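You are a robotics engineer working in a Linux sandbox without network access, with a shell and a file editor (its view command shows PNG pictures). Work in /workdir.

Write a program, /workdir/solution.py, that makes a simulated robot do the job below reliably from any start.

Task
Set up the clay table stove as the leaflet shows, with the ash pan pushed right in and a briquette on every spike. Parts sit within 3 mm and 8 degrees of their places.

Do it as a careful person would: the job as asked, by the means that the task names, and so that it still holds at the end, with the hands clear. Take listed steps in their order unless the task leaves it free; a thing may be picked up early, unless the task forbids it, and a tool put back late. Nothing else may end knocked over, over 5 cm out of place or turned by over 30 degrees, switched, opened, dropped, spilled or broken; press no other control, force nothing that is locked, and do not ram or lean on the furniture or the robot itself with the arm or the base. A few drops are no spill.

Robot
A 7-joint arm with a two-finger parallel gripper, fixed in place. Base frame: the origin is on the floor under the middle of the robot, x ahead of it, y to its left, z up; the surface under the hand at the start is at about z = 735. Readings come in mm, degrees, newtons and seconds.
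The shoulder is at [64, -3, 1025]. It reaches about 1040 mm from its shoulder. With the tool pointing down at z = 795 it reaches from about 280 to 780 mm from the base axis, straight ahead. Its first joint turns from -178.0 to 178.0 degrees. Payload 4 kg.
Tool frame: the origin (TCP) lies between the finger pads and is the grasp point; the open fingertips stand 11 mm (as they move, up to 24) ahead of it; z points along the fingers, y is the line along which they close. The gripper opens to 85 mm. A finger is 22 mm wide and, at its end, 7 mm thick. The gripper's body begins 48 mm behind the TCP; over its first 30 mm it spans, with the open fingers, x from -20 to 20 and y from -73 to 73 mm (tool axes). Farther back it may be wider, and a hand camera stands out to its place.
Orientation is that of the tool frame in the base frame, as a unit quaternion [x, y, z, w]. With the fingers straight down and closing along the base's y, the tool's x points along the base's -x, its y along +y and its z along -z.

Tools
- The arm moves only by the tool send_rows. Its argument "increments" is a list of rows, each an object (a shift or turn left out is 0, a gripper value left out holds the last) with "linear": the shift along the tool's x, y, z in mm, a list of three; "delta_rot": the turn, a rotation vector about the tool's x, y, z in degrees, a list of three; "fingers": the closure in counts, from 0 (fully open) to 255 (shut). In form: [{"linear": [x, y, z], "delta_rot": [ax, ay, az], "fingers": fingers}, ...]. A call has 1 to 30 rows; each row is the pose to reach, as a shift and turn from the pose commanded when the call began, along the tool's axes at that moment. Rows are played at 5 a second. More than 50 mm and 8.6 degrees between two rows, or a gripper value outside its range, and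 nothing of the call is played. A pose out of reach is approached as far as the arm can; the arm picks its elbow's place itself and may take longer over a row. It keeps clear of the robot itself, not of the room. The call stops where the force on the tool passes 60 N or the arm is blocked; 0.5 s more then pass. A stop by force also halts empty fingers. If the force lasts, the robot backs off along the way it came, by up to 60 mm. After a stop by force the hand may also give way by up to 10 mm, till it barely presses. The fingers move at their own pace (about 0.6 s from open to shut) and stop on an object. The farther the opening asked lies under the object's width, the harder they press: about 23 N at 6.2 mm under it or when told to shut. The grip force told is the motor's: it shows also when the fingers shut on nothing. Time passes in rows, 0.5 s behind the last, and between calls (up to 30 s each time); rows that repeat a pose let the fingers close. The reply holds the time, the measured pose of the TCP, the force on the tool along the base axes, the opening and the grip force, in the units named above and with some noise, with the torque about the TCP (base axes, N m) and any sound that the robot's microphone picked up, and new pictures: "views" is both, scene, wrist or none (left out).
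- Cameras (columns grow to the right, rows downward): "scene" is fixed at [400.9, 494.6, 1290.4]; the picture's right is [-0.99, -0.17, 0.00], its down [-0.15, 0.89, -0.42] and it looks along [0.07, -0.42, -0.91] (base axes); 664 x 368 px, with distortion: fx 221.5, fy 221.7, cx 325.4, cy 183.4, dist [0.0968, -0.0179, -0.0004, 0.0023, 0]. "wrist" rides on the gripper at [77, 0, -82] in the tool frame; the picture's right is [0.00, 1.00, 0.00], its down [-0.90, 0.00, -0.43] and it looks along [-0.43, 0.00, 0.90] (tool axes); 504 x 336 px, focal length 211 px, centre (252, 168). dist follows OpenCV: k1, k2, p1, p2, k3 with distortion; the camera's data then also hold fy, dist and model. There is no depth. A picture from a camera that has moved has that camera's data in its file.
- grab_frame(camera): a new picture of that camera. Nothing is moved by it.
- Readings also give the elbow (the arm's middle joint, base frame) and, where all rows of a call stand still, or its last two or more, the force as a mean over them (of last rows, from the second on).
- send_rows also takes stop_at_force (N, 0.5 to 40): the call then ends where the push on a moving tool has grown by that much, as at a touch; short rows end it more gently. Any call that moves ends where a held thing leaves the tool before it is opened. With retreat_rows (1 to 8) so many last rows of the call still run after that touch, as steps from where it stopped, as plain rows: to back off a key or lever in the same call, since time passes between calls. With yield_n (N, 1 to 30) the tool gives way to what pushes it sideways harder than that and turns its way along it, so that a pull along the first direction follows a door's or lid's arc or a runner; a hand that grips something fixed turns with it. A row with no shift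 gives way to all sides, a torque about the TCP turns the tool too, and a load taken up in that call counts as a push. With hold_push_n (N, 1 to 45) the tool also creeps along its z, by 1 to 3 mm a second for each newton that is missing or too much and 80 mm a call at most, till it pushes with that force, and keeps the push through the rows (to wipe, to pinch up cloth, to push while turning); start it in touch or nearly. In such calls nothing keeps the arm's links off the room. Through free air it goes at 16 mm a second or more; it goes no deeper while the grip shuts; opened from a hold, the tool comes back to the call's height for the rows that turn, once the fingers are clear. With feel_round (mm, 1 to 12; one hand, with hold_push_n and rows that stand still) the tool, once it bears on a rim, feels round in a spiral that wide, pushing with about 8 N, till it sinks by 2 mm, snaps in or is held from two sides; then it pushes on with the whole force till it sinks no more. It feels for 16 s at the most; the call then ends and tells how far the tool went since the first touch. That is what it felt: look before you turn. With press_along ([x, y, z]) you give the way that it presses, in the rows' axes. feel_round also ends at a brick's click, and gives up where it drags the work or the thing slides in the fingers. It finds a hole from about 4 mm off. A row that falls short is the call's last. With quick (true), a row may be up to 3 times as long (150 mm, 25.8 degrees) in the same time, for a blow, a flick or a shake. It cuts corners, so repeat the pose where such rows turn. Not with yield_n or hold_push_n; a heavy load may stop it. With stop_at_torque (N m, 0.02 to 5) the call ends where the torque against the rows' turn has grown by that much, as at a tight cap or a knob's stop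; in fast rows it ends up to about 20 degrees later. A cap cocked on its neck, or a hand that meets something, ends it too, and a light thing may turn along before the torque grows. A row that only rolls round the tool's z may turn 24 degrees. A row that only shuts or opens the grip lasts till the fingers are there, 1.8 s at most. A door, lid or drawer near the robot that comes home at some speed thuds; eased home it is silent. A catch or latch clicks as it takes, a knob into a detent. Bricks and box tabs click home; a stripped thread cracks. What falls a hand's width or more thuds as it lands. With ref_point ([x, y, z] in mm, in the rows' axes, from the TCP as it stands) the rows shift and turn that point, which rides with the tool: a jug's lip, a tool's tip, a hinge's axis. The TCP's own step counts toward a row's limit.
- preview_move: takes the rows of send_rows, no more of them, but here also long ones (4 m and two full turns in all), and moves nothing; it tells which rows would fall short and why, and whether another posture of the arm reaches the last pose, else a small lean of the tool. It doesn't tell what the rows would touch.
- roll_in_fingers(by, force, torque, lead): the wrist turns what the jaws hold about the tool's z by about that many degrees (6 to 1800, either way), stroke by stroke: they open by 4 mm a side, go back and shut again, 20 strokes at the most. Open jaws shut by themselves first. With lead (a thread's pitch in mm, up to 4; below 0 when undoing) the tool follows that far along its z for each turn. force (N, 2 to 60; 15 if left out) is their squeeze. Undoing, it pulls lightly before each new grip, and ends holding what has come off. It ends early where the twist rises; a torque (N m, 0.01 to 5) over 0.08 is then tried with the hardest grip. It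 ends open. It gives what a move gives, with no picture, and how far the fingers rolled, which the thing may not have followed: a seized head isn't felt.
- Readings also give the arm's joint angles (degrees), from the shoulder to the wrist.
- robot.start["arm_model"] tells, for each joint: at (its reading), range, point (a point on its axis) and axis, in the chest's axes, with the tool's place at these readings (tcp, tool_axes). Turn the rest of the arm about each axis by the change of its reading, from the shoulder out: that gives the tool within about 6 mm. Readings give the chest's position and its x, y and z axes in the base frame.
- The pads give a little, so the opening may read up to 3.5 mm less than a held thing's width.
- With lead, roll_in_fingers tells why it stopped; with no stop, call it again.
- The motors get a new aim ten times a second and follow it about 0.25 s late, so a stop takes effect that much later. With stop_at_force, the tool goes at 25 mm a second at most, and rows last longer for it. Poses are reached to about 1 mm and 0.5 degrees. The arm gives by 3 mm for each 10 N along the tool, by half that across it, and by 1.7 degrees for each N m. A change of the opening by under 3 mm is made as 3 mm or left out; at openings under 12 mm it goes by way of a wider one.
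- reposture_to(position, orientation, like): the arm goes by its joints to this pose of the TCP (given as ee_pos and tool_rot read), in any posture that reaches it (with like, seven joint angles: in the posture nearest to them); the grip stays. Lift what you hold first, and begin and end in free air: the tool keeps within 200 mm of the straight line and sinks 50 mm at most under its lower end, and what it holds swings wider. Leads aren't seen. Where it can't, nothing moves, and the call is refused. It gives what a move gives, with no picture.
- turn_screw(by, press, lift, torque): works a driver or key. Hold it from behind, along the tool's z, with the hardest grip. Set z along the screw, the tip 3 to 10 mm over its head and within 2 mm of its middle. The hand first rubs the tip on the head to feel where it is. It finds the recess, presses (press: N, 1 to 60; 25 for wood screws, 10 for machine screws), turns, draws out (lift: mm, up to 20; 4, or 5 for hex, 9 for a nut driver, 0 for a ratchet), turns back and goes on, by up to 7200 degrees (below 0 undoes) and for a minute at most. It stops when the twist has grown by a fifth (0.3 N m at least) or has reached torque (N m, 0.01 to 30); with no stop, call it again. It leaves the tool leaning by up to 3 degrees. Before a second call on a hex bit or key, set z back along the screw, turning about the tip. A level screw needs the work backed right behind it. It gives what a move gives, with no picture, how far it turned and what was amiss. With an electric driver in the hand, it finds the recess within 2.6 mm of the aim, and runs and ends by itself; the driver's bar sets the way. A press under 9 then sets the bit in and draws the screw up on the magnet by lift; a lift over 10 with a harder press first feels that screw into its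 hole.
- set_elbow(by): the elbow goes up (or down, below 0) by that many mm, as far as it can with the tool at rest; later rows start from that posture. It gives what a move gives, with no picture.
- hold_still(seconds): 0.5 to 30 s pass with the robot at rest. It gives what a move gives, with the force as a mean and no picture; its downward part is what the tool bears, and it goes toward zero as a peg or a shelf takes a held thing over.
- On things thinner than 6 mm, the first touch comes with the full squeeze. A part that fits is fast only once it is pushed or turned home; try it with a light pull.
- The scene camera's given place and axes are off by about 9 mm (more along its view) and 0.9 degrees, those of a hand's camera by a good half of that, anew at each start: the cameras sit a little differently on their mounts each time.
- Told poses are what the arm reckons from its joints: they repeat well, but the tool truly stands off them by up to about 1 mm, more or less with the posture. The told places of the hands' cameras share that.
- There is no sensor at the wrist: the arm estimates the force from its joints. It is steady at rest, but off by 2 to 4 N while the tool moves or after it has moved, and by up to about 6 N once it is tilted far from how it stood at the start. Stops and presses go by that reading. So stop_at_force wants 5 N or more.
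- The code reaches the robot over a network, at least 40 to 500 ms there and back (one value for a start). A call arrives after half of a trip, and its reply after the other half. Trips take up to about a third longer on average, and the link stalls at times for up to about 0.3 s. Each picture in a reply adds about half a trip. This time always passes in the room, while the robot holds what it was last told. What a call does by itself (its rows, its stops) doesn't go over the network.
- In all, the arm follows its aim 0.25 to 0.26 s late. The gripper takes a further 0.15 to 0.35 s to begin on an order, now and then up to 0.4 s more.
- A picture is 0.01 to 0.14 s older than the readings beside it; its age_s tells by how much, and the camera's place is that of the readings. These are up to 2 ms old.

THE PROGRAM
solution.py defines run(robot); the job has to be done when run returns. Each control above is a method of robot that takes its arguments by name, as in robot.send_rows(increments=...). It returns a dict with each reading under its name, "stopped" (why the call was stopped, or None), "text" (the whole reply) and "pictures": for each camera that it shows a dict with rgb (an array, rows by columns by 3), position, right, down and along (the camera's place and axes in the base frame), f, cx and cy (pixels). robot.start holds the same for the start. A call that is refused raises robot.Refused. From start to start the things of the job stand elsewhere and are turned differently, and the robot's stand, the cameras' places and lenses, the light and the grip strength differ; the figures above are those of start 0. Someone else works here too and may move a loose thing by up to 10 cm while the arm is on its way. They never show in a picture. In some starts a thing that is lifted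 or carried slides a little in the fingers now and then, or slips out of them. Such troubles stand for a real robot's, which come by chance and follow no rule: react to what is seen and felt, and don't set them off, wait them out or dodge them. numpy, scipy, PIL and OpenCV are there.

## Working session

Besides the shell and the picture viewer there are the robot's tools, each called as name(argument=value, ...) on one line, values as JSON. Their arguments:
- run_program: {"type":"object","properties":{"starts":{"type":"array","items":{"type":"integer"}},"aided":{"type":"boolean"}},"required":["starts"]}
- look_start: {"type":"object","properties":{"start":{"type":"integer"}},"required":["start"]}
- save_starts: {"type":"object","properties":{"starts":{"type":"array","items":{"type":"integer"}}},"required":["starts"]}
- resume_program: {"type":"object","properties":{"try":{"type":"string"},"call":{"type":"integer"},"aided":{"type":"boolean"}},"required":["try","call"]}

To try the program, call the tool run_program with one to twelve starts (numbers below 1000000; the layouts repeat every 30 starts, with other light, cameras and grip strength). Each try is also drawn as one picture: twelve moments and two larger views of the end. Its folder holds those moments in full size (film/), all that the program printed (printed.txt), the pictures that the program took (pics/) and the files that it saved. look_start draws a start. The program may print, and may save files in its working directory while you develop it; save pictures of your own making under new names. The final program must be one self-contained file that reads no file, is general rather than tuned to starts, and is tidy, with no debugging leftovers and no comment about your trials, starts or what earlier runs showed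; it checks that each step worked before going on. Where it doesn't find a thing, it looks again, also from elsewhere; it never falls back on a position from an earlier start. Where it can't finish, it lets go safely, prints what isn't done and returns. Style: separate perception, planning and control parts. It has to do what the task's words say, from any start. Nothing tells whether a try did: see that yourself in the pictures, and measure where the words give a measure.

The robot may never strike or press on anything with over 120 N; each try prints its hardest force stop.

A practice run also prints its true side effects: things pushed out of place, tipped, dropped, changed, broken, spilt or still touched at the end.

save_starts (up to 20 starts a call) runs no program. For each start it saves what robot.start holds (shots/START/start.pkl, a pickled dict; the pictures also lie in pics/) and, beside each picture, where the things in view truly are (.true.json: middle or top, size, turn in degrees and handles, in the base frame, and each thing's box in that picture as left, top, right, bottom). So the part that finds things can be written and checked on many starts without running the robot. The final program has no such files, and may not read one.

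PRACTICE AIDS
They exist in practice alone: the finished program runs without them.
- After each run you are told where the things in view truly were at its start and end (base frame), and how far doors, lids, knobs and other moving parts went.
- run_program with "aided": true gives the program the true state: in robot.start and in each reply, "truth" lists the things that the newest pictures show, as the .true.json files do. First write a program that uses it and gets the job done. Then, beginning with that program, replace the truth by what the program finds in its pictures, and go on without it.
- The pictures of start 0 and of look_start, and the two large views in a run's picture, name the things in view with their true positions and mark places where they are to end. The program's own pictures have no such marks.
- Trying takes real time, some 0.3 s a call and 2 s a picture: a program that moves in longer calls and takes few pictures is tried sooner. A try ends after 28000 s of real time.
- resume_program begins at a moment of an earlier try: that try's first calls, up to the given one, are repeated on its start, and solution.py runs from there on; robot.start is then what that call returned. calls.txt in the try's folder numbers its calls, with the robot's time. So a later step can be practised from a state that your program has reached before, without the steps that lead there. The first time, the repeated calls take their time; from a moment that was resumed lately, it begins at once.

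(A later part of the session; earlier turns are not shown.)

```bash
cd /workdir; cat src/a_geometry.py src/b_models.py
```

```text
"""Sets up the clay table stove: ash pan, grate, briquettes, pan rests, grill pan.

Lengths are in mm, angles in degrees, poses are 4x4 matrices in the base frame.
The file has five parts: geometry, models, perception, planning, control.
"""
import collections
import contextlib
import functools
import itertools
import math
from dataclasses import dataclass, replace

import cv2
import numpy as np
from scipy import fft
from scipy.spatial import ConvexHull
from scipy.spatial.transform import Rotation


# =============================================================================
# Geometry
# =============================================================================

UP = np.array([0.0, 0.0, 1.0])


def shift(x=0.0, y=0.0, z=0.0):
    pose = np.eye(4)
    pose[:3, 3] = x, y, z
    return pose


def turn(x=0.0, y=0.0, z=0.0):
    """The pose that turns by the rotation vector (x, y, z)."""
    pose = np.eye(4)
    pose[:3, :3] = cv2.Rodrigues(np.radians([float(x), float(y), float(z)]))[0]
    return pose


def inverse(pose):
    return np.linalg.inv(pose)


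def apply(pose, points):
    return np.asarray(points, float) @ pose[:3, :3].T + pose[:3, 3]


def origin(pose):
    return pose[:3, 3]


def located(pose, position):
    """The same orientation at another position."""
    pose = pose.copy()
    pose[:3, 3] = position
    return pose


def raised(pose, by):
    return shift(z=by) @ pose


def at_height(pose, z):
    return raised(pose, z - pose[2, 3])


def rotation_vector(pose):
    return Rotation.from_matrix(pose[:3, :3]).as_rotvec(degrees=True)


def wrap(angle, period=360.0):
    return (angle + period / 2) % period - period / 2


def bearing(vector):
    return math.degrees(math.atan2(vector[1], vector[0]))


def heading(angle):
    return np.array([math.cos(math.radians(angle)), math.sin(math.radians(angle)), 0.0])


def corner(first, second, opposite):
    """The angle between two sides of a triangle."""
    return math.degrees(math.acos(np.clip((first ** 2 + second ** 2 - opposite ** 2) / (2 * first * second), -1, 1)))


def yaw(pose):
    return bearing(pose[:3, 0])


def tilt(pose):
    return math.degrees(math.acos(np.clip(pose[2, 2], -1, 1)))


def distance(a, b):
    return float(np.linalg.norm(origin(a) - origin(b)))


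def angle_between(a, b):
    return float(np.linalg.norm(rotation_vector(inverse(a) @ b)))


def hand(side, lean=0.0):
    """Tool orientation: camera towards bearing `side`, fingers pointing `lean` out of plumb that way."""
    return turn(z=side) @ turn(y=-lean) @ turn(x=180)


def lean_and_side(pose):
    """Splits a tool orientation into a lean (a level rotation vector, as seen from the side) and the camera's side."""
    axis = np.cross(-UP, pose[:3, 2])
    size = np.linalg.norm(axis)
    lean = axis / max(size, 1e-9) * math.degrees(math.atan2(size, -pose[2, 2]))
    side = yaw(turn(*-lean) @ pose)
    return apply(turn(z=-side), lean), side


# =============================================================================
# Models
# =============================================================================

def polygon(radius, z, sides, centre=(0.0, 0.0)):
    angles = np.arange(sides) * 2 * np.pi / sides
    return np.c_[centre[0] + radius * np.cos(angles), centre[1] + radius * np.sin(angles), np.full(sides, z)]


def rectangle(x0, x1, y0, y1, z):
    return np.array([[x0, y0, z], [x1, y0, z], [x1, y1, z], [x0, y1, z]], float)


def box(x0, x1, y0, y1, z0, z1):
    return np.vstack([rectangle(x0, x1, y0, y1, z0), rectangle(x0, x1, y0, y1, z1)])


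def prism(radius, z0, z1, sides=12, centre=(0.0, 0.0)):
    return np.vstack([polygon(radius, z0, sides, centre), polygon(radius, z1, sides, centre)])


def wall(*rings, pieces):
    """Cuts a closed wall, given by the rings of its cross-section's corners, into convex pieces."""
    return [np.vstack([ring[np.arange(k * len(ring) // pieces, (k + 1) * len(ring) // pieces + 1) % len(ring)]
                       for ring in rings]) for k in range(pieces)]


def line(a, b, count):
    """Samples of a straight edge, as rows of a point and a direction."""
    a, b = np.array(a, float), np.array(b, float)
    shares = np.arange(1, count + 1)[:, None] / (count + 1)
    return np.c_[a + (b - a) * shares, np.tile((b - a) / np.linalg.norm(b - a), (count, 1))]


def loop(corners, spacing):
    ends = zip(corners, np.roll(corners, -1, axis=0))
    return np.vstack([line(a, b, max(2, int(np.linalg.norm(b - a) / spacing))) for a, b in ends])


def circle(radius, z, count, centre=(0.0, 0.0)):
    spokes = polygon(1.0, 0.0, count)
    return np.c_[polygon(radius, z, count, centre), np.cross(UP, spokes)]


def uprights(lower, upper, count):
    return np.vstack([line(a, b, count) for a, b in zip(lower, upper)])


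def rod(a, b, radius, count):
    """Samples of a round rod, as rows of a point, a direction and the radius."""
    return np.c_[line(a, b, count), np.full(count, radius)]


class Shape:
    """A rigid part: convex solids for hiding and collisions, sharp edges and round rods for seeing it.

    The origin is the middle of its underside. It looks the same after a turn by `period` about z.
    """

    def __init__(self, name, solids, edges=(), rods=(), period=360):
        self.name, self.solids, self.period = name, solids, period
        self.edges = np.vstack([np.zeros((0, 6)), *edges])
        self.rods = np.vstack([np.zeros((0, 7)), *rods])
        self.corners = np.vstack(solids)
        self.centre = (self.corners.min(0) + self.corners.max(0)) / 2
        self.radius = np.linalg.norm(self.corners - self.centre, axis=1).max()
        self.is_small = self.radius < 40
        faces = [np.unique(ConvexHull(solid).equations.round(4), axis=0) for solid in solids]
        self.faces = np.vstack(faces)
        self.first_faces = np.cumsum([0, *map(len, faces[:-1])])

    def skin(self):
        """Points spread over and through its solids."""
        shares = np.linspace(0, 1, 7)[:, None, None, None]
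        points = np.vstack([(solid[:, None] * shares + solid * (1 - shares)).reshape(-1, 3) for solid in self.solids])
        spacing = np.where(np.linalg.norm(points, axis=1, keepdims=True) < 70, 5, 14)
        _, first = np.unique(np.c_[np.round(points / spacing), spacing], axis=0, return_index=True)
        return np.vstack([self.corners, points[first]])

    def contours(self, eye):
        """Samples of its edges and of its rods' outlines as they appear from `eye`."""
        points, directions, radii = np.split(self.rods, (3, 6), axis=1)
        across = np.cross(directions, eye - points)
        ratios = radii / np.linalg.norm(across, axis=1, keepdims=True).clip(radii)
        middles = points + np.cross(across, directions) * ratios ** 2
        aside = across * ratios * np.sqrt(1 - ratios ** 2)
        outlines = [np.c_[middles + side * aside, directions][ratios[:, 0] < 1] for side in (1, -1)]
        return np.vstack([self.edges, *outlines])

    def _heights(self, points):
        return self.faces[:, :3] @ points.T + self.faces[:, 3:]

    def hides(self, points, eye, shrink):
        """Which lines of sight pass through it, made smaller by `shrink` all round."""
        climb = self.faces[:, :3] @ (eye - points).T
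        crossing = -(self._heights(points) + shrink) / np.where(np.abs(climb) < 1e-9, 1e-9, climb)
        enter = np.maximum.reduceat(np.where(climb < 0, crossing, 0.0), self.first_faces).clip(0, None)
        leave = np.minimum.reduceat(np.where(climb >= 0, crossing, 1.0), self.first_faces).clip(None, 1)
        return (enter < leave).any(0)

    def gaps(self, points):
        """A lower bound on each point's distance from it, below zero inside."""
        return np.maximum.reduceat(self._heights(points), self.first_faces).min(0)


@dataclass(eq=False)
class Thing:
    shape: Shape
    pose: np.ndarray
    support: float = 0.0
    shown: int = 0

    @property
    def centre(self):
        return apply(self.pose, self.shape.centre)

    @property
    def corners(self):
        return apply(self.pose, self.shape.corners)

    def gaps(self, points):
        return self.shape.gaps(apply(inverse(self.pose), points))

    def gap_to(self, other):
        if np.linalg.norm(self.centre - other.centre) > self.shape.radius + other.shape.radius + 60:
            return 60.0
        return min(a.gaps(apply(b.pose, b.shape.skin)).min() for a, b in ((self, other), (other, self)))


STOVE_RADIUS, STOVE_HEIGHT, LEDGE_HEIGHT, SLOT_FLOOR = 112.8, 100.0, 46.0, 12.5
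PINS = [99.0 * heading(angle)[:2] for angle in (30, 150, 270)]
SPIKES = [54.0 * heading(angle)[:2] for angle in range(0, 360, 60)]
GRATE_THICKNESS, BRIQUETTE_HEIGHT, REST_HEIGHT, BOARD_THICKNESS = 5.0, 52.0, 26.0, 10.0
SLOT_PITCH = 18


def stove_shape():
    """The slot for the ash pan opens towards -x."""
    mouth, lip, ledge = (polygon(97, z, 6) for z in (STOVE_HEIGHT, 95.3, LEDGE_HEIGHT))
    foot = np.vstack([polygon(104, 0, 24), polygon(108.2, LEDGE_HEIGHT, 24)])
    cheek = np.vstack([foot[foot[:, 1] > 43], rectangle(-94, 94, 43, 44, 0), rectangle(-99, 99, 43, 44, LEDGE_HEIGHT)])
    solids = wall(polygon(STOVE_RADIUS, STOVE_HEIGHT, 24), polygon(108.2, LEDGE_HEIGHT, 24), mouth, ledge, pieces=6)
    solids += [cheek, cheek * [1, -1, 1], box(60, 104, -43, 43, 0, LEDGE_HEIGHT), box(-102, 60, -43, 43, 0, SLOT_FLOOR)]
    solids += [prism(5, STOVE_HEIGHT, 112, 8, pin) for pin in PINS]
    edges = [circle(STOVE_RADIUS, STOVE_HEIGHT, 60), loop(mouth, 12), loop(lip, 12), loop(ledge, 12),
             uprights(ledge, lip, 3)]
    for z in (SLOT_FLOOR, LEDGE_HEIGHT):
        edges += [line((-65, y, z), (60, y, z), 8) for y in (-43, 43)] + [line((60, -43, z), (60, 43, z), 6)]
    rods = [rod((*pin, STOVE_HEIGHT), (*pin, 111), 5.0, 3) for pin in PINS]
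    return Shape("stove", solids, edges, rods)


def board_shape():
    """The kit's board, with its rail along the side towards +x."""
    top = rectangle(-160, 160, -440, 440, BOARD_THICKNESS)
    solids = [box(-160, 160, -440, 440, 0, BOARD_THICKNESS), box(150, 160, -440, 440, 0, 26)]
    return Shape("board", solids, [line(top[3], top[0], 60), line(top[0], top[1], 20), line(top[2], top[3], 20)])


def ash_pan_shape():
    """The handle points towards -x."""
    rim, floor = rectangle(-58.2, 96.3, -38.5, 38.5, 23.4), rectangle(-58, 94.2, -35.7, 35.7, 4)
    plate, handle = box(-68.8, -66.2, -46.6, 46.6, 0, 30.5), box(-98.3, -68.8, -9, 9, 5, 23.3)
    foot, lip = rectangle(-57.2, 96.1, -37.2, 37.2, 0), rectangle(-57.2, 95.3, -37.5, 37.5, 23.4)
    solids = wall(rim, foot, lip, floor, pieces=4) + [box(-66, 95, -35, 35, 0, 4), plate, handle]
    edges = [loop(floor, 10), loop(handle[4:], 5), line(plate[4], plate[7], 10), line(plate[5], plate[6], 10),
             uprights(plate[[0, 3]], plate[[4, 7]], 4)]
    rods = [rod(rim[k], rim[(k + 1) % 4], 0.9, (10, 5)[k % 2]) for k in range(4)]
    return Shape("ash pan", solids, edges, rods)


def grate_shape():
    edges = [loop(polygon(93.5, GRATE_THICKNESS - 0.5, 6), 9), circle(9, 62, 12)]
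    for angle in range(30, 360, 60):
        edges += [circle(size, GRATE_THICKNESS - 0.5, 6, reach * heading(angle))
                  for reach, size in ((30, 4.7), (48, 5.7), (67, 5.7))]
    solids = [prism(93.5, 0, GRATE_THICKNESS - 0.5, 6), prism(5, 4, 46, 8), prism(9, 46, 62)]
    solids += [prism(3.8, 4, 22, 6, spike) for spike in SPIKES]
    rods = [rod((0, 0, 8), (0, 0, 44), 5.0, 4), rod((0, 0, 46), (0, 0, 62), 9.0, 4)]
    rods += [rod((*spike, 6), (*spike, 19), 4.0, 2) for spike in SPIKES]
    return Shape("grate", solids, edges, rods, period=60)


def briquette_shape():
    bottom, top = polygon(20, 0, 6), polygon(20, BRIQUETTE_HEIGHT, 6)
    edges = [loop(top, 4), loop(bottom, 6), uprights(bottom, top, 6), circle(6.25, 0, 10),
             circle(6.25, BRIQUETTE_HEIGHT, 10)]
    return Shape("briquette", [np.vstack([bottom, top])], edges, period=60)


def rest_shape():
    edges = [circle(11, REST_HEIGHT, 18), circle(12, 24.5, 18), circle(12, 0, 18), circle(6, 0, 12)]
    solid = np.vstack([prism(12, 0, 24.5, 18), polygon(11, REST_HEIGHT, 18)])
    return Shape("pan rest", [solid], edges, [rod((0, 0, 0), (0, 0, 24.5), 12.0, 5)], period=0)


def dome_height(radius):
    return 3.5 + 57 * math.sqrt(1 - (radius / 86) ** 2)


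def handle_rods():
    bars = [rod((end * 141.5, -18, 33), (end * 141.5, 18, 33), 2.8, 8) for end in (1, -1)]
    return bars + [rod((end * 127, side * 27.3, 28), (end * 138, side * 24, 32), 2.8, 3)
                   for end in (1, -1) for side in (1, -1)]


def grill_pan_shape():
    """The handles point along x. The slots in the dome look like thin dark rods."""
    solids = wall(polygon(125, 30, 24), polygon(121.3, 30, 24), polygon(116, 3.5, 24), polygon(118, 0, 24), pieces=24)
    dome = np.vstack([polygon(radius, dome_height(radius) - 1, 16) for radius in (85, 72, 52, 20)])
    solids += [prism(116, 0, 3), dome]
    solids += [box(end * 124, end * 144, -30, 30, 26, 28) for end in (1, -1)]
    edges = [circle(125, 30, 72), circle(121.3, 30, 48), circle(114.9, 3.5, 48), circle(85.4, 6.5, 48)]
    slots = [rod(*(radius * heading(angle) + dome_height(radius) * UP for radius in (middle - 3, middle + 3)), 0.95, 1)
             for angle in range(0, 360, SLOT_PITCH) for middle in (40, 54, 66)]
    return Shape("grill pan", solids, edges, handle_rods() + slots, period=180)


def fingertip_reach(opening):
    """How far the fingertips stand ahead of the TCP."""
    return float(np.interp(opening, (24, 35, 50, 70, 85), (24, 22.8, 20.6, 16, 11)))


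@functools.cache
def fingers_shape(opening):
    """Fingers and palm in the tool frame: what the hand camera sees of the hand."""
    inner, tip = opening / 2, fingertip_reach(opening)
    pad = box(-11, 11, inner, inner + 7.5, tip - 37.5, tip)
    back = np.vstack([rectangle(-8, 8, inner + 7, inner + 10, tip - 4),
                      box(-8, 8, inner + 7, inner + 14, tip - 40, tip - 10)])
    link = np.vstack([rectangle(-14, 14, inner + 3, inner + 16, tip - 37),
                      rectangle(-14, 14, inner + 2, inner + 32, tip - 48),
                      rectangle(-20, 20, 0.4 * inner, inner + 32, tip - 60),
                      box(-20, 20, 5, max(inner + 31, 62), -87, -63)])
    sides = [part * [1, side, 1] for part in (pad, back, link) for side in (1, -1)]
    return Shape("fingers", sides + [box(-20, 20, -30, 30, -65, -48)])


@functools.cache
def hand_shape(opening):
    """The whole hand in the tool frame: fingers, body, wrist and camera."""
    body = [prism(38, -125, -65, 8), prism(47, -260, -125, 8), box(38, 110, -27, 27, -125, -72)]
    return Shape("hand", fingers_shape(opening).solids + body)


STOVE, BOARD, ASH_PAN, GRATE = stove_shape(), board_shape(), ash_pan_shape(), grate_shape()
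BRIQUETTE, REST, GRILL_PAN = briquette_shape(), rest_shape(), grill_pan_shape()
REST_SOCKET = Shape("socket", REST.solids, [circle(6, 0, 24)])
ASH_PAN_HANDLE = Shape("handle", ASH_PAN.solids, ASH_PAN.edges[ASH_PAN.edges[:, 0] < -70][None])
PAN_HANDLES = Shape("handles", GRILL_PAN.solids, rods=handle_rods())
KIT = {GRILL_PAN: 1, GRATE: 1, ASH_PAN: 1, BRIQUETTE: len(SPIKES), REST: len(PINS)}

# Unseen bodies in the stove's frame: the table, the space behind the board, and the ash pan's way into its slot.
TABLE = Shape("table", [box(-900, 900, -1200, 1200, -60, -BOARD_THICKNESS)])
BACKDROP = Shape("backdrop", [np.vstack([rectangle(140, 400, -700, 700, -10), rectangle(295, 400, -700, 700, 270)])])
RUNWAY = Shape("runway", [box(-340, -100, -54, 54, 8, 150)])
```

```bash
cd /workdir; cat src/c_perception.py
```

```text
# =============================================================================
# Perception
# =============================================================================

class Camera:
    """The hand camera's place on the tool, shared by all its pictures so that it can be refined later."""

    def __init__(self, picture, tool):
        told = shift(*picture["position"])
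        axes = np.array([picture["right"], picture["down"], picture["along"]]).T
        told[:3, :3] = Rotation.from_matrix(axes).as_matrix()
        self.told = self.mount = inverse(tool) @ told


class View:
    """A picture of the hand camera, with the hand as it stood."""

    def __init__(self, picture, tool, opening, camera):
        self.image = picture["rgb"].astype(np.float32)
        self.focal, self.middle = picture["f"], np.array([picture["cx"], picture["cy"]]) - 0.5
        self.size = np.array(self.image.shape[1::-1])
        self.camera = camera
        self.hand = Thing(fingers_shape(round(opening)), tool)
        steps = np.diff(cv2.blur(self.image, (1, 3)), axis=1)
        self.grain = max(0.6, float(np.percentile(np.sqrt((steps ** 2).mean(2)), 35)))

    @property
    def pose(self):
        return self.hand.pose @ self.camera.mount

    def project(self, points):
        seen = apply(inverse(self.pose), points)
        return seen[:, :2] / np.maximum(seen[:, 2:], 1.0) * self.focal + self.middle

    def shows(self, points, thing, blockers):
        """Which points of the thing are in the picture and not hidden by the hand or the blockers."""
        pixels, eye = self.project(points), origin(self.pose)
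        shown = ((pixels > 3) & (pixels < self.size - 4)).all(1)
        sight = thing.centre - eye
        for blocker, shrink in [(self.hand, -1.0)] + [(blocker, 0.4) for blocker in blockers]:
            offset = blocker.centre - eye
            miss = offset - sight * np.clip(offset @ sight / (sight @ sight), 0, 1)
            if shown.any() and np.linalg.norm(miss) < blocker.shape.radius + thing.shape.radius:
                local = inverse(blocker.pose)
                shown[shown] = ~blocker.shape.hides(apply(local, points[shown]), apply(local, eye), shrink)
        return shown

    def sample(self, pixels):
        pixels = pixels.astype(np.float32)
        return cv2.remap(self.image, pixels[..., 0], pixels[..., 1], cv2.INTER_CUBIC, borderMode=cv2.BORDER_REPLICATE)

    def nearest_edges(self, pixels, normals, span):
        """For each pixel, the offset along its normal of the likeliest edge, and how distinct that is (0 to 1)."""
        offsets = np.arange(-span - 1, span + 1.01, 0.5)
        probes = pixels[:, None] + offsets[:, None] * normals[:, None]
        along = (normals[:, ::-1] * [-1, 1])[:, None]
        profiles = sum(self.sample(probes + k * along) for k in (-1, 0, 1)) / 3
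        slope = np.sqrt(((profiles[:, 2:] - profiles[:, :-2]) ** 2).mean(2))
        peaks = (slope[:, 1:-1] >= slope[:, :-2]) & (slope[:, 1:-1] > slope[:, 2:])
        offsets = offsets[2:-2]
        merit = peaks * np.sqrt(slope[:, 1:-1]) * np.exp(-0.85 * (offsets / span) ** 2)
        best, rows = merit.argmax(1), np.arange(len(pixels))
        before, peak, after = (slope[rows, best + k] for k in range(3))
        offset = offsets[best] + 0.25 * (before - after) / np.minimum(before - 2 * peak + after, -1e-6)
        distinct = np.clip((peak / self.grain - 1.5) / 3, 0, 1) * peaks[rows, best]
        return np.clip(offset, -span - 1, span + 1), distinct

    def match(self, thing, others, span):
        """Pairs the thing's visible contours with edges in the picture."""
        contours = thing.shape.contours(apply(inverse(thing.pose), origin(self.pose)))
        points, directions = apply(thing.pose, contours[:, :3]), contours[:, 3:] @ thing.pose[:3, :3].T
        shown = self.shows(points, thing, [thing, *others])
        if not shown.any():
            return None
        points, pixels = points[shown], self.project(points[shown])
        tangents = self.project(points + 0.1 * directions[shown]) - pixels
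        normals = tangents[:, ::-1] * [-1, 1] / np.linalg.norm(tangents, axis=1, keepdims=True).clip(1e-9)
        offsets, distinct = self.nearest_edges(pixels, normals, span)
        seen = apply(inverse(self.pose), points)
        slopes = np.c_[normals, -(normals * seen[:, :2]).sum(1) / seen[:, 2]] * self.focal / seen[:, 2:]
        return Match(points, slopes @ self.pose[:3, :3].T, offsets, distinct)

    def _blank(self, mask, corners):
        cv2.fillConvexPoly(mask, cv2.convexHull(self.project(corners).clip(-4000, 4000).astype(np.int32)), 0)

    def overhead(self, height, area):
        """The picture as a map of the level plane at that height, and where that map is valid."""
        plane = np.array([[area.cell, 0, area.LOW[0]], [0, area.cell, area.LOW[1]], [0, 0, height], [0, 0, 1]])
        lens = np.array([[self.focal, 0, self.middle[0]], [0, self.focal, self.middle[1]], [0, 0, 1]])
        warp = lens @ (inverse(self.pose) @ plane)[:3]
        free = np.ones(self.image.shape[:2], np.uint8)
        for solid in self.hand.shape.solids:
            self._blank(free, apply(self.hand.pose, solid))
        free = cv2.erode(free, np.ones((9, 9), np.uint8), borderValue=0)
        for thing in area.screens:
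            self._blank(free, thing.corners[thing.corners[:, 2] > height])
        flags = cv2.INTER_LINEAR | cv2.WARP_INVERSE_MAP
        return (cv2.warpPerspective(self.image, warp, area.size, flags=flags),
                cv2.warpPerspective(free, warp, area.size, flags=flags))


@dataclass
class Match:
    """Contour points, how their pixels move across the edge per mm, and where the picture has that edge."""
    points: np.ndarray
    slopes: np.ndarray
    offsets: np.ndarray
    distinct: np.ndarray

    def rows(self, frame):
        """How the pixels move with a shift and a turn of the points in that frame."""
        slopes, arms = self.slopes @ frame[:3, :3], apply(inverse(frame), self.points)
        return np.c_[slopes, np.radians(np.cross(arms, slopes))]


def robust_step(rows, matches, span, spread, taken):
    """The step that best explains the matches, outliers aside, with the total kept near zero by `spread`."""
    rows, stiffness = np.vstack(rows), (0.6 / np.maximum(spread, 1e-4)) ** 2
    offsets = np.concatenate([match.offsets for match in matches])
    weights = np.concatenate([match.distinct for match in matches])
    step = np.zeros(len(spread))
    for _ in range(5):
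        weighted = rows.T * weights / (1 + (4 * (offsets - rows @ step) / span) ** 2)
        step = np.linalg.solve(weighted @ rows + np.diag(stiffness), weighted @ offsets - stiffness * taken)
    return step


def small_motion(step):
    return shift(*step[:3]) @ turn(*step[3:])


WIDE_SPANS, NEAR_SPANS = (8, 6, 4, 3, 2, 1.5, 1.5), (4, 3, 2, 1.5, 1.5)
ON_A_SURFACE = (10, 10, 0.2, 0.05, 0.05, 10)
IN_A_SEAT = (3, 3, 0.3, 0.3, 0.3, 3)
UPRIGHT_ANYWHERE = (10, 10, 10, 0.05, 0.05, 10)
ANY_WAY = (10, 10, 10, 10, 10, 10)

# Shares of a contour that a picture must confirm. Mirroring steel and black on black show only faintly.
ABSENT, FAINT, BELIEVED, CONFIRMED = 0.33, 0.46, 0.53, 0.6


def fit(thing, views, others, spread, spans=NEAR_SPANS, frame=None):
    """The thing moved so that its contours meet the pictures' edges.

    `spread` tells how far it may shift and turn along the axes of `frame` (the base's, at its middle).
    """
    frame = shift(*thing.centre) if frame is None else frame
    fitted, taken = Thing(thing.shape, thing.pose), np.zeros(6)
    for span in spans:
        matches = [match for view in views if (match := view.match(fitted, others, span))]
        if not matches:
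            break
        taken += robust_step([match.rows(frame) for match in matches], matches, span, spread, taken)
        fitted.pose = frame @ small_motion(taken) @ inverse(frame) @ thing.pose
    return rated(fitted, views, others)


def rated(thing, views, others):
    """Notes how many of the thing's contour points are in view, and the share that the pictures confirm."""
    matches = [match for view in views if (match := view.match(thing, others, 1.5))]
    votes = [match.distinct * np.exp(-(match.offsets / 0.8) ** 2) for match in matches]
    thing.shown = sum(map(len, votes))
    thing.support = float(np.concatenate(votes).mean()) if thing.shown >= 20 else 0.0
    return thing


def evidence(thing):
    return (thing.support - 0.4) * math.sqrt(thing.shown)


def colours(points, thing, views, others):
    """The colours in which the views show these points of the thing's own frame."""
    points = apply(thing.pose, points)
    pixels = [(view, view.project(points[view.shows(points, thing, others)])) for view in views]
    return np.vstack([np.ones((1, 3))] + [view.sample(seen[None])[0] for view, seen in pixels if len(seen)])


def off_colour(thing, views, others, grey):
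    """How far a briquette is from looking black, or a pan rest from looking like steel; 0 where it does."""
    seen = colours(0.6 * thing.shape.corners + 0.4 * thing.shape.centre, thing, views, others)
    light = np.percentile(seen.max(1), 80)
    tint = min(np.percentile(np.ptp(shades, axis=1) / (shades.max(1) + 15), 70) for shades in (seen, seen / grey))
    return max(0.0, tint - 0.2) + max(0.0, light - 120 if thing.shape is BRIQUETTE else 110 - light) / 400


def lacks_handle(pan, views, others):
    """How far the ash pan's handle, which tells its two ends apart, is from being seen; 0 where it is."""
    handle = fit(Thing(ASH_PAN_HANDLE, pan.pose), views, others, (0.7, 0.7, 0.7, 0.01, 0.01, 0.01), (2, 1.5))
    return max(0.0, FAINT - handle.support) / 2 if handle.shown >= 20 else 0.0


def likelier(expected, unexpected):
    """The expected fit, unless the other one is clearly better. Few contour points make for a weak case."""
    margin = 0.04 + 0.8 / math.sqrt(max(unexpected.shown, 1))
    return unexpected if unexpected.support > max(expected.support, ABSENT) + margin else expected


def calibrate(camera, stove, views):
    """Refines the camera's mount together with the stove's pose, from views of the stove from several sides."""
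    frame, spread = shift(*stove.centre), np.array([20, 20, 10, 0.05, 0.05, 5, 6, 6, 6, 1, 1, 1])

    def assume(taken):
        camera.mount = camera.told @ small_motion(taken[6:])
        return Thing(STOVE, frame @ small_motion(taken[:6]) @ inverse(frame) @ stove.pose)

    def refined(taken):
        for span in (12, 10, 8, *WIDE_SPANS):
            guess = assume(taken)
            pairs = [(match, view.pose) for view in views if (match := view.match(guess, [], span))]
            rows = [np.c_[match.rows(frame), -match.rows(eye)] for match, eye in pairs]
            if rows:
                matches = [match for match, _ in pairs]
                taken = taken + robust_step(rows, matches, span, spread * (1.5 / span) ** 2, taken)
        return taken

    starts = [np.zeros(12), *(side * 7 * np.eye(12)[axis] for axis in (6, 7, 8) for side in (1, -1))]
    best = max(map(refined, starts), key=lambda taken: evidence(rated(assume(taken), views, [])))
    return rated(assume(best), views, [])


class EdgeMap:
    """Edge directions of some views, laid out on level planes, in which outlines are looked for.

    A view has no say about places that one of the `screens` hides from it.
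    """

    LOW, HIGH = np.array([250.0, -500.0]), np.array([1000.0, 900.0])

    def __init__(self, views, screens=(), cell=2.0):
        self.views, self.screens, self.cell = views, screens, cell
        self.size = tuple(fft.next_fast_len(int(length / cell)) for length in self.HIGH - self.LOW)
        self.layers = {}

    def _layer(self, height):
        if height not in self.layers:
            total, cover = 0.0, 0.0
            for view in self.views:
                image, valid = view.overhead(height, self)
                image = cv2.GaussianBlur(image, (0, 0), 0.8)
                dx, dy = (cv2.Sobel(image, cv2.CV_32F, *order, scale=1 / 8) for order in ((1, 0), (0, 1)))
                doubled = (dx * dx - dy * dy).mean(2) + 2j * (dx * dy).mean(2)
                total = total + valid * doubled / ((dx * dx + dy * dy).mean(2) + (2.5 * view.grain) ** 2)
                cover = cover + valid
            self.layers[height] = fft.fft2((total / (cover + 0.5)).astype(np.complex64))
        return self.layers[height]

    def _agreement(self, samples):
        """How well the edges fit these samples of level contours, for every shift of them across the map."""
        heights = np.round(samples[:, 2] / 3) * 3
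        spectrum, count = 0.0, 0
        for height in np.unique(heights):
            chosen = samples[heights == height]
            if len(chosen) >= 0.15 * len(samples):
                stencil = np.zeros(self.size[::-1], np.complex64)
                column, row = np.round(chosen[:, :2] / self.cell).astype(int).T
                directions = chosen[:, 3] + 1j * chosen[:, 4]
                np.add.at(stencil, (row % self.size[1], column % self.size[0]), -directions ** 2)
                spectrum = spectrum + self._layer(height) * fft.fft2(stencil).conj()
                count += len(chosen)
        return fft.ifft2(spectrum).real / count

    def _likeness(self, shape, pose):
        """How well the shape's outline from above fits. Edges must run both ways, so that long lines don't count."""
        eye = apply(inverse(pose), [0.0, 0.0, 1e4])
        contours = shape.contours(eye)
        contours = contours[~shape.hides(contours[:, :3] + 1.5 * pose[2, :3], eye, -0.1)]
        samples = np.c_[apply(pose, contours[:, :3]), contours[:, 3:] @ pose[:3, :3].T]
        level, lengthwise = np.abs(samples[:, 5]) < 0.4, np.abs(contours[:, 3]) > 0.7
        first, second = (self._agreement(samples[level & way]) for way in (lengthwise, ~lengthwise))
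        return np.sqrt(first.clip(0) * second.clip(0))

    def propose(self, shape, poses, count, occupants=()):
        """The best vacant places for the shape, each in the best of the given poses (which stand at x = y = 0)."""
        best, choice = np.full(self.size[::-1], -1.0), np.zeros(self.size[::-1], int)
        for index, pose in enumerate(poses):
            likeness = self._likeness(shape, pose)
            choice[likeness > best] = index
            best = np.maximum(best, likeness)
        for corners in (thing.corners for thing in occupants):
            footprint = corners[corners[:, 2] < corners[:, 2].min() + 5, :2]
            cv2.fillConvexPoly(best, cv2.convexHull(((footprint - self.LOW) / self.cell).astype(np.int32)), -1.0)
        proposals = []
        for _ in range(count):
            row, column = np.unravel_index(best.argmax(), best.shape)
            place = self.LOW + self.cell * np.array([column, row])
            proposals.append(Thing(shape, shift(*place) @ poses[choice[row, column]]))
            cv2.circle(best, (int(column), int(row)), int(16 / self.cell), -1.0, -1)
        return proposals


UPRIGHT, ON_ITS_SIDE, UPSIDE_DOWN = turn(), turn(x=90), turn(x=180)

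# For each part: the ways it can lie, each with the turns about the vertical that are worth trying.
ATTITUDES = {
    GRILL_PAN: [(UPRIGHT, [0])],
    GRATE: [(UPRIGHT, range(0, 60, 4))],
    ASH_PAN: [(UPRIGHT, range(0, 360, 4))],
    BRIQUETTE: [(UPRIGHT, range(0, 60, 12)), (ON_ITS_SIDE, range(0, 180, 10))],
    REST: [(UPRIGHT, [0]), (UPSIDE_DOWN, [0]), (ON_ITS_SIDE, range(0, 180, 15))],
}


def resting(shape, orientation, level):
    """The pose with that orientation in which the shape lies on the level, centred over x = y = 0."""
    middle, lowest = apply(orientation, shape.centre), apply(orientation, shape.corners)[:, 2].min()
    return shift(-middle[0], -middle[1], level - lowest) @ orientation


def turned(thing, rotation):
    """The thing turned about its middle, along its own axes."""
    return Thing(thing.shape, thing.pose @ shift(*thing.shape.centre) @ rotation @ shift(*-thing.shape.centre))


def standing(thing):
    """A briquette, which is alike at both ends, with its upper end as its top."""
    if thing.shape is BRIQUETTE and tilt(thing.pose) > 90:
        return replace(thing, pose=turned(thing, UPSIDE_DOWN).pose)
    return thing


def with_socket_found(rest, views, others):
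    """The pan rest with its socket at the end where the views show it."""
    ways = [rest, replace(rest, pose=turned(rest, UPSIDE_DOWN).pose)]
    sockets = [fit(Thing(REST_SOCKET, way.pose), views, others, (0.5, 0.5, 0.5, 1, 1, 1), (2, 1.5)) for way in ways]
    return ways[int(np.argmax([socket.support if socket.shown >= 20 else BELIEVED for socket in sockets]))]


def with_handles_found(pan, views, others):
    """The grill pan, turned until the slots in its dome meet the pictures, then slot by slot until its handles do."""
    starts = [turned(pan, turn(z=share * SLOT_PITCH)) for share in (0, 1 / 3, -1 / 3)]
    pan = max((fit(start, views, others, IN_A_SEAT) for start in starts), key=evidence)
    ways = [turned(pan, turn(z=angle)) for angle in range(0, 180, SLOT_PITCH)]
    best = max(ways, key=lambda way: evidence(rated(Thing(PAN_HANDLES, way.pose), views, others)))
    return rated(best, views, others)


def facings(stove, views):
    """The stove, fitted once for each way that its six-sided mouth can face."""
    return [fit(Thing(STOVE, stove.pose @ turn(z=angle)), views, [], UPRIGHT_ANYWHERE) for angle in range(0, 360, 60)]


def find_stove(views, level):
    """The stove's rough pose in all its facings, from whichever view shows it best: the views need not agree."""
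    poses = [shift(z=level) @ turn(z=angle) for angle in range(0, 180, 6)]
    fits = {fit(stove, [view], [], UPRIGHT_ANYWHERE, WIDE_SPANS): view
            for view in views for stove in EdgeMap([view], cell=3.0).propose(STOVE, poses, 2)}
    best = max(fits, key=evidence)
    return facings(best, [fits[best]])


# How parts give in the fingers: the spread of a fit along the tool's axes.
SITTING_FAST = (0.6, 0.5, 1.2, 0.3, 0.6, 0.5)
DROOPING = {GRILL_PAN: (0.6, 0.3, 1.2, 2, 0.02, 0.3), ASH_PAN: (0.6, 0.3, 1.2, 0.1, 3, 0.3)}


def find_in_hand(shape, grasp, view, others):
    """A held thing as the view shows it. `grasp` is its pose in the tool frame as last known."""
    pads = view.hand.pose @ shift(z=12)
    spread = DROOPING.get(shape, SITTING_FAST)
    axis = heading(90 * round(bearing(apply(grasp, shape.centre)) / 90) - 90)

    def droops(angles):
        return [turn(*angle * axis) for angle in angles] if shape in DROOPING else [turn()]

    def best(asides, depths, turns):
        starts = [Thing(shape, pads @ shift(x=aside, z=depth) @ rotation @ shift(z=-12) @ grasp)
                  for aside, depth, rotation in itertools.product(asides, depths, turns)]
        return max((fit(start, [view], others, spread, WIDE_SPANS[1:], pads) for start in starts), key=evidence)

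    slight = droops(range(-4, 9, 2))
    found = likelier(best([0], [0], slight), best([0], (-4, 4, 8, 12, 16), slight))
    if found.support < BELIEVED and shape in DROOPING:
        found = likelier(found, best([0], (0, 5, 10), droops(range(10, 31, 2))))
    if found.support < FAINT:
        found = likelier(found, best((-10, -5, 0, 5, 10), (-5, 0, 6, 12), [turn(y=y) for y in range(-20, 21, 10)]))
    return found


class Scene:
    """What is known of the bench: the stove on its board, the parts in place, and the loose ones."""

    def __init__(self, stove):
        self.stove = stove
        self.board = Thing(BOARD, stove.pose @ shift(-32, 0, -BOARD_THICKNESS))
        self.backdrop = Thing(BACKDROP, stove.pose)
        self.bounds = [self.board, Thing(TABLE, stove.pose), self.backdrop]
        self.level, self.grey = stove.pose[2, 3], np.ones(3)
        self.placed, self.loose, self.refuted = {}, [], []

    def things(self, without=None):
        return [thing for thing in [self.stove, *self.placed.values(), *self.loose] if thing is not without]

    def obstacles(self, without=None):
        return self.things(without) + self.bounds

    @property
    def top(self):
        return max(thing.corners[:, 2].max() for thing in self.things())

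    def on_board(self, points):
        return self.board.gaps(np.c_[points[:, :2], np.full(len(points), self.level - 5)]) < 0

    def missing(self, shape):
        return KIT[shape] - sum(thing.shape is shape for thing in self.things())

    @property
    def is_complete(self):
        return not any(map(self.missing, KIT))

    def _tipped(self, thing):
        """The thing as it would lie across the board's edge, with one end on the table."""
        for angle in (3.5, 7):
            slope = shift(*thing.centre) @ turn(*-angle * self.board.pose[:3, 1]) @ shift(*-thing.centre) @ thing.pose
            lowest = apply(slope, thing.shape.corners)[:, 2].min()
            yield Thing(thing.shape, raised(slope, self.level - BOARD_THICKNESS - lowest))

    def _sightings(self, shape, edge_map):
        """Fits of the shape to whatever looks like it on the board or on the table."""
        others, views = self.things(), edge_map.views
        for (attitude, angles), drop in itertools.product(ATTITUDES[shape], (0, BOARD_THICKNESS)):
            poses = [resting(shape, turn(z=angle) @ attitude, self.level - drop) for angle in angles]
            count = 2 * self.missing(shape) + (2 * len(views) if shape.is_small else 2)
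            for proposal in edge_map.propose(shape, poses, count, [*others, self.backdrop]):
                over = self.on_board(proposal.corners)
                if over.any() if drop == 0 else not over.all():
                    yield (near := fit(proposal, views, others, ON_A_SURFACE))
                    if ABSENT < near.support < CONFIRMED:
                        yield fit(near, views, others, ON_A_SURFACE, WIDE_SPANS[1:])
                if not shape.is_small:
                    yield fit(proposal, views, others, ANY_WAY, WIDE_SPANS)
                if over.any() and not over.all():
                    yield from (fit(start, views, others, ANY_WAY) for start in self._tipped(proposal))

    def _note_light(self, views):
        """Takes the colour of the light from the grey board."""
        points = [(x, y, BOARD_THICKNESS + 1) for x in range(-140, 141, 40) for y in range(-420, 421, 40)]
        seen = colours(points, self.board, views, self.things()) + 15
        self.grey = np.median(seen / seen.mean(1, keepdims=True), axis=0)

    def _is_free(self, thing):
        return (all(thing.gap_to(other) > -4 for other in self.things())
                and all(thing.gap_to(bound) > -6 for bound in self.bounds))

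    def _credit(self, thing, views):
        """How far a sighting is believed: more for a large part, less where little of it shows or it lies oddly."""
        others, is_tilted = self.things(), tilt(thing.pose) > 1
        if thing.shape.is_small:
            doubt = 4 / max(thing.shown, 1) + 0.03 * is_tilted + off_colour(thing, views, others, self.grey)
        else:
            oddness = 0.12 if self.on_board(thing.corners).all() else 0.03
            doubt = 16 / max(thing.shown, 1) + oddness * is_tilted - (BELIEVED - FAINT)
            doubt += lacks_handle(thing, views, others) if thing.shape is ASH_PAN else 0.0
        refuted = any(other.shape is thing.shape and distance(other.pose, thing.pose) < 8 for other in self.refuted)
        return thing.support - doubt - 0.08 * refuted

    def find_loose(self, views, hints=(), least_credit=BELIEVED):
        """Looks for all parts that are not in place. `hints` are things worth checking where they are said to be."""
        self.loose = []
        self._note_light(views)
        edge_map = EdgeMap(views, [self.stove])
        for shape in KIT:
            if not self.missing(shape):
                continue
            fits = [thing for thing in self._sightings(shape, edge_map) if thing.support > FAINT]
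            credits = {thing: self._credit(thing, views) for thing in fits}
            for hint in hints:
                if hint.shape is shape and (thing := self.locate(hint, views)).shown > 60:
                    credits[thing] = self._credit(thing, views) + least_credit - FAINT
            for thing in sorted(credits, key=credits.get, reverse=True):
                if self.missing(shape) and credits[thing] > least_credit and self._is_free(thing):
                    thing = with_handles_found(thing, views, self.things()) if shape is GRILL_PAN else standing(thing)
                    self.loose.append(thing)

    def locate(self, thing, views):
        """A thing that should be about there. It takes several views to tell that it lies another way."""
        others = self.things(thing)
        found = fit(thing, views, others, IN_A_SEAT, WIDE_SPANS[1:])
        return likelier(found, fit(thing, views, others, ANY_WAY, WIDE_SPANS)) if len(views) > 1 else found

    def settle(self, thing, views):
        """Works out from close views how a small thing lies. Forgets it if it isn't there."""
        self.loose.remove(thing)
        others = self.things()
        starts = [turned(thing, turn(z=roll) @ turn(x=pitch))
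                  for roll in ((0, 20, 40) if thing.shape is BRIQUETTE else (0, 90)) for pitch in (0, 15, -15)]
        free = max((fit(start, views, others, ANY_WAY, WIDE_SPANS) for start in starts), key=evidence)
        found = likelier(fit(thing, views, others, ON_A_SURFACE, WIDE_SPANS), free)
        if found.support > FAINT:
            self.loose.append(with_socket_found(found, views, others) if thing.shape is REST else standing(found))
        else:
            self.refuted.append(thing)

    def follow(self, thing, view):
        """Updates a loose thing from a close view. False where it, or one next to it, is not where it was."""
        found = fit(thing, [view], self.things(thing), ON_A_SURFACE, WIDE_SPANS[1:])
        excuses = (thing.shape is REST) + (distance(found.pose, thing.pose) < 2.5)
        if found.support < (CONFIRMED, FAINT, ABSENT)[excuses]:
            self.refuted.append(thing)
            return False
        thing.pose = found.pose
        for other in self.loose:
            if other is not thing and other.gap_to(thing) < 60:
                seen = fit(other, [view], self.things(other), ON_A_SURFACE)
                if seen.shown > 40 and seen.support < ABSENT:
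                    return False
        return True

    def seated(self, thing, views):
        """A part on the stove, as the views show it relative to the stove."""
        found = self.locate(thing, views)
        if thing.shape is GRILL_PAN:
            found = with_handles_found(found, views, self.things(thing))
        others = [found, *(other for other in self.placed.values() if other is not thing)]
        found.pose = inverse(self.drift(views, others)) @ found.pose
        return found

    def lacks_stove(self, views, others):
        """Whether the views show that the stove is not where it was."""
        seen = fit(self.stove, views, others, IN_A_SEAT)
        return seen.shown > 80 and (seen.support < ABSENT or distance(seen.pose, self.stove.pose) > 4)

    def move_stove(self, stove):
        """Takes the stove's new pose, and the parts in it along."""
        for thing in self.placed.values():
            thing.pose = stove.pose @ inverse(self.stove.pose) @ thing.pose
        self.stove = stove

    def drift(self, views, others):
        """How far the stove appears shifted in these views, which tells the arm's error in their postures."""
        seen = fit(self.stove, views, others, (0.7, 0.7, 0.15, 0.01, 0.01, 0.05), NEAR_SPANS[1:])
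        return shift(*(origin(seen.pose) - origin(self.stove.pose))) if seen.support > CONFIRMED else shift()
```

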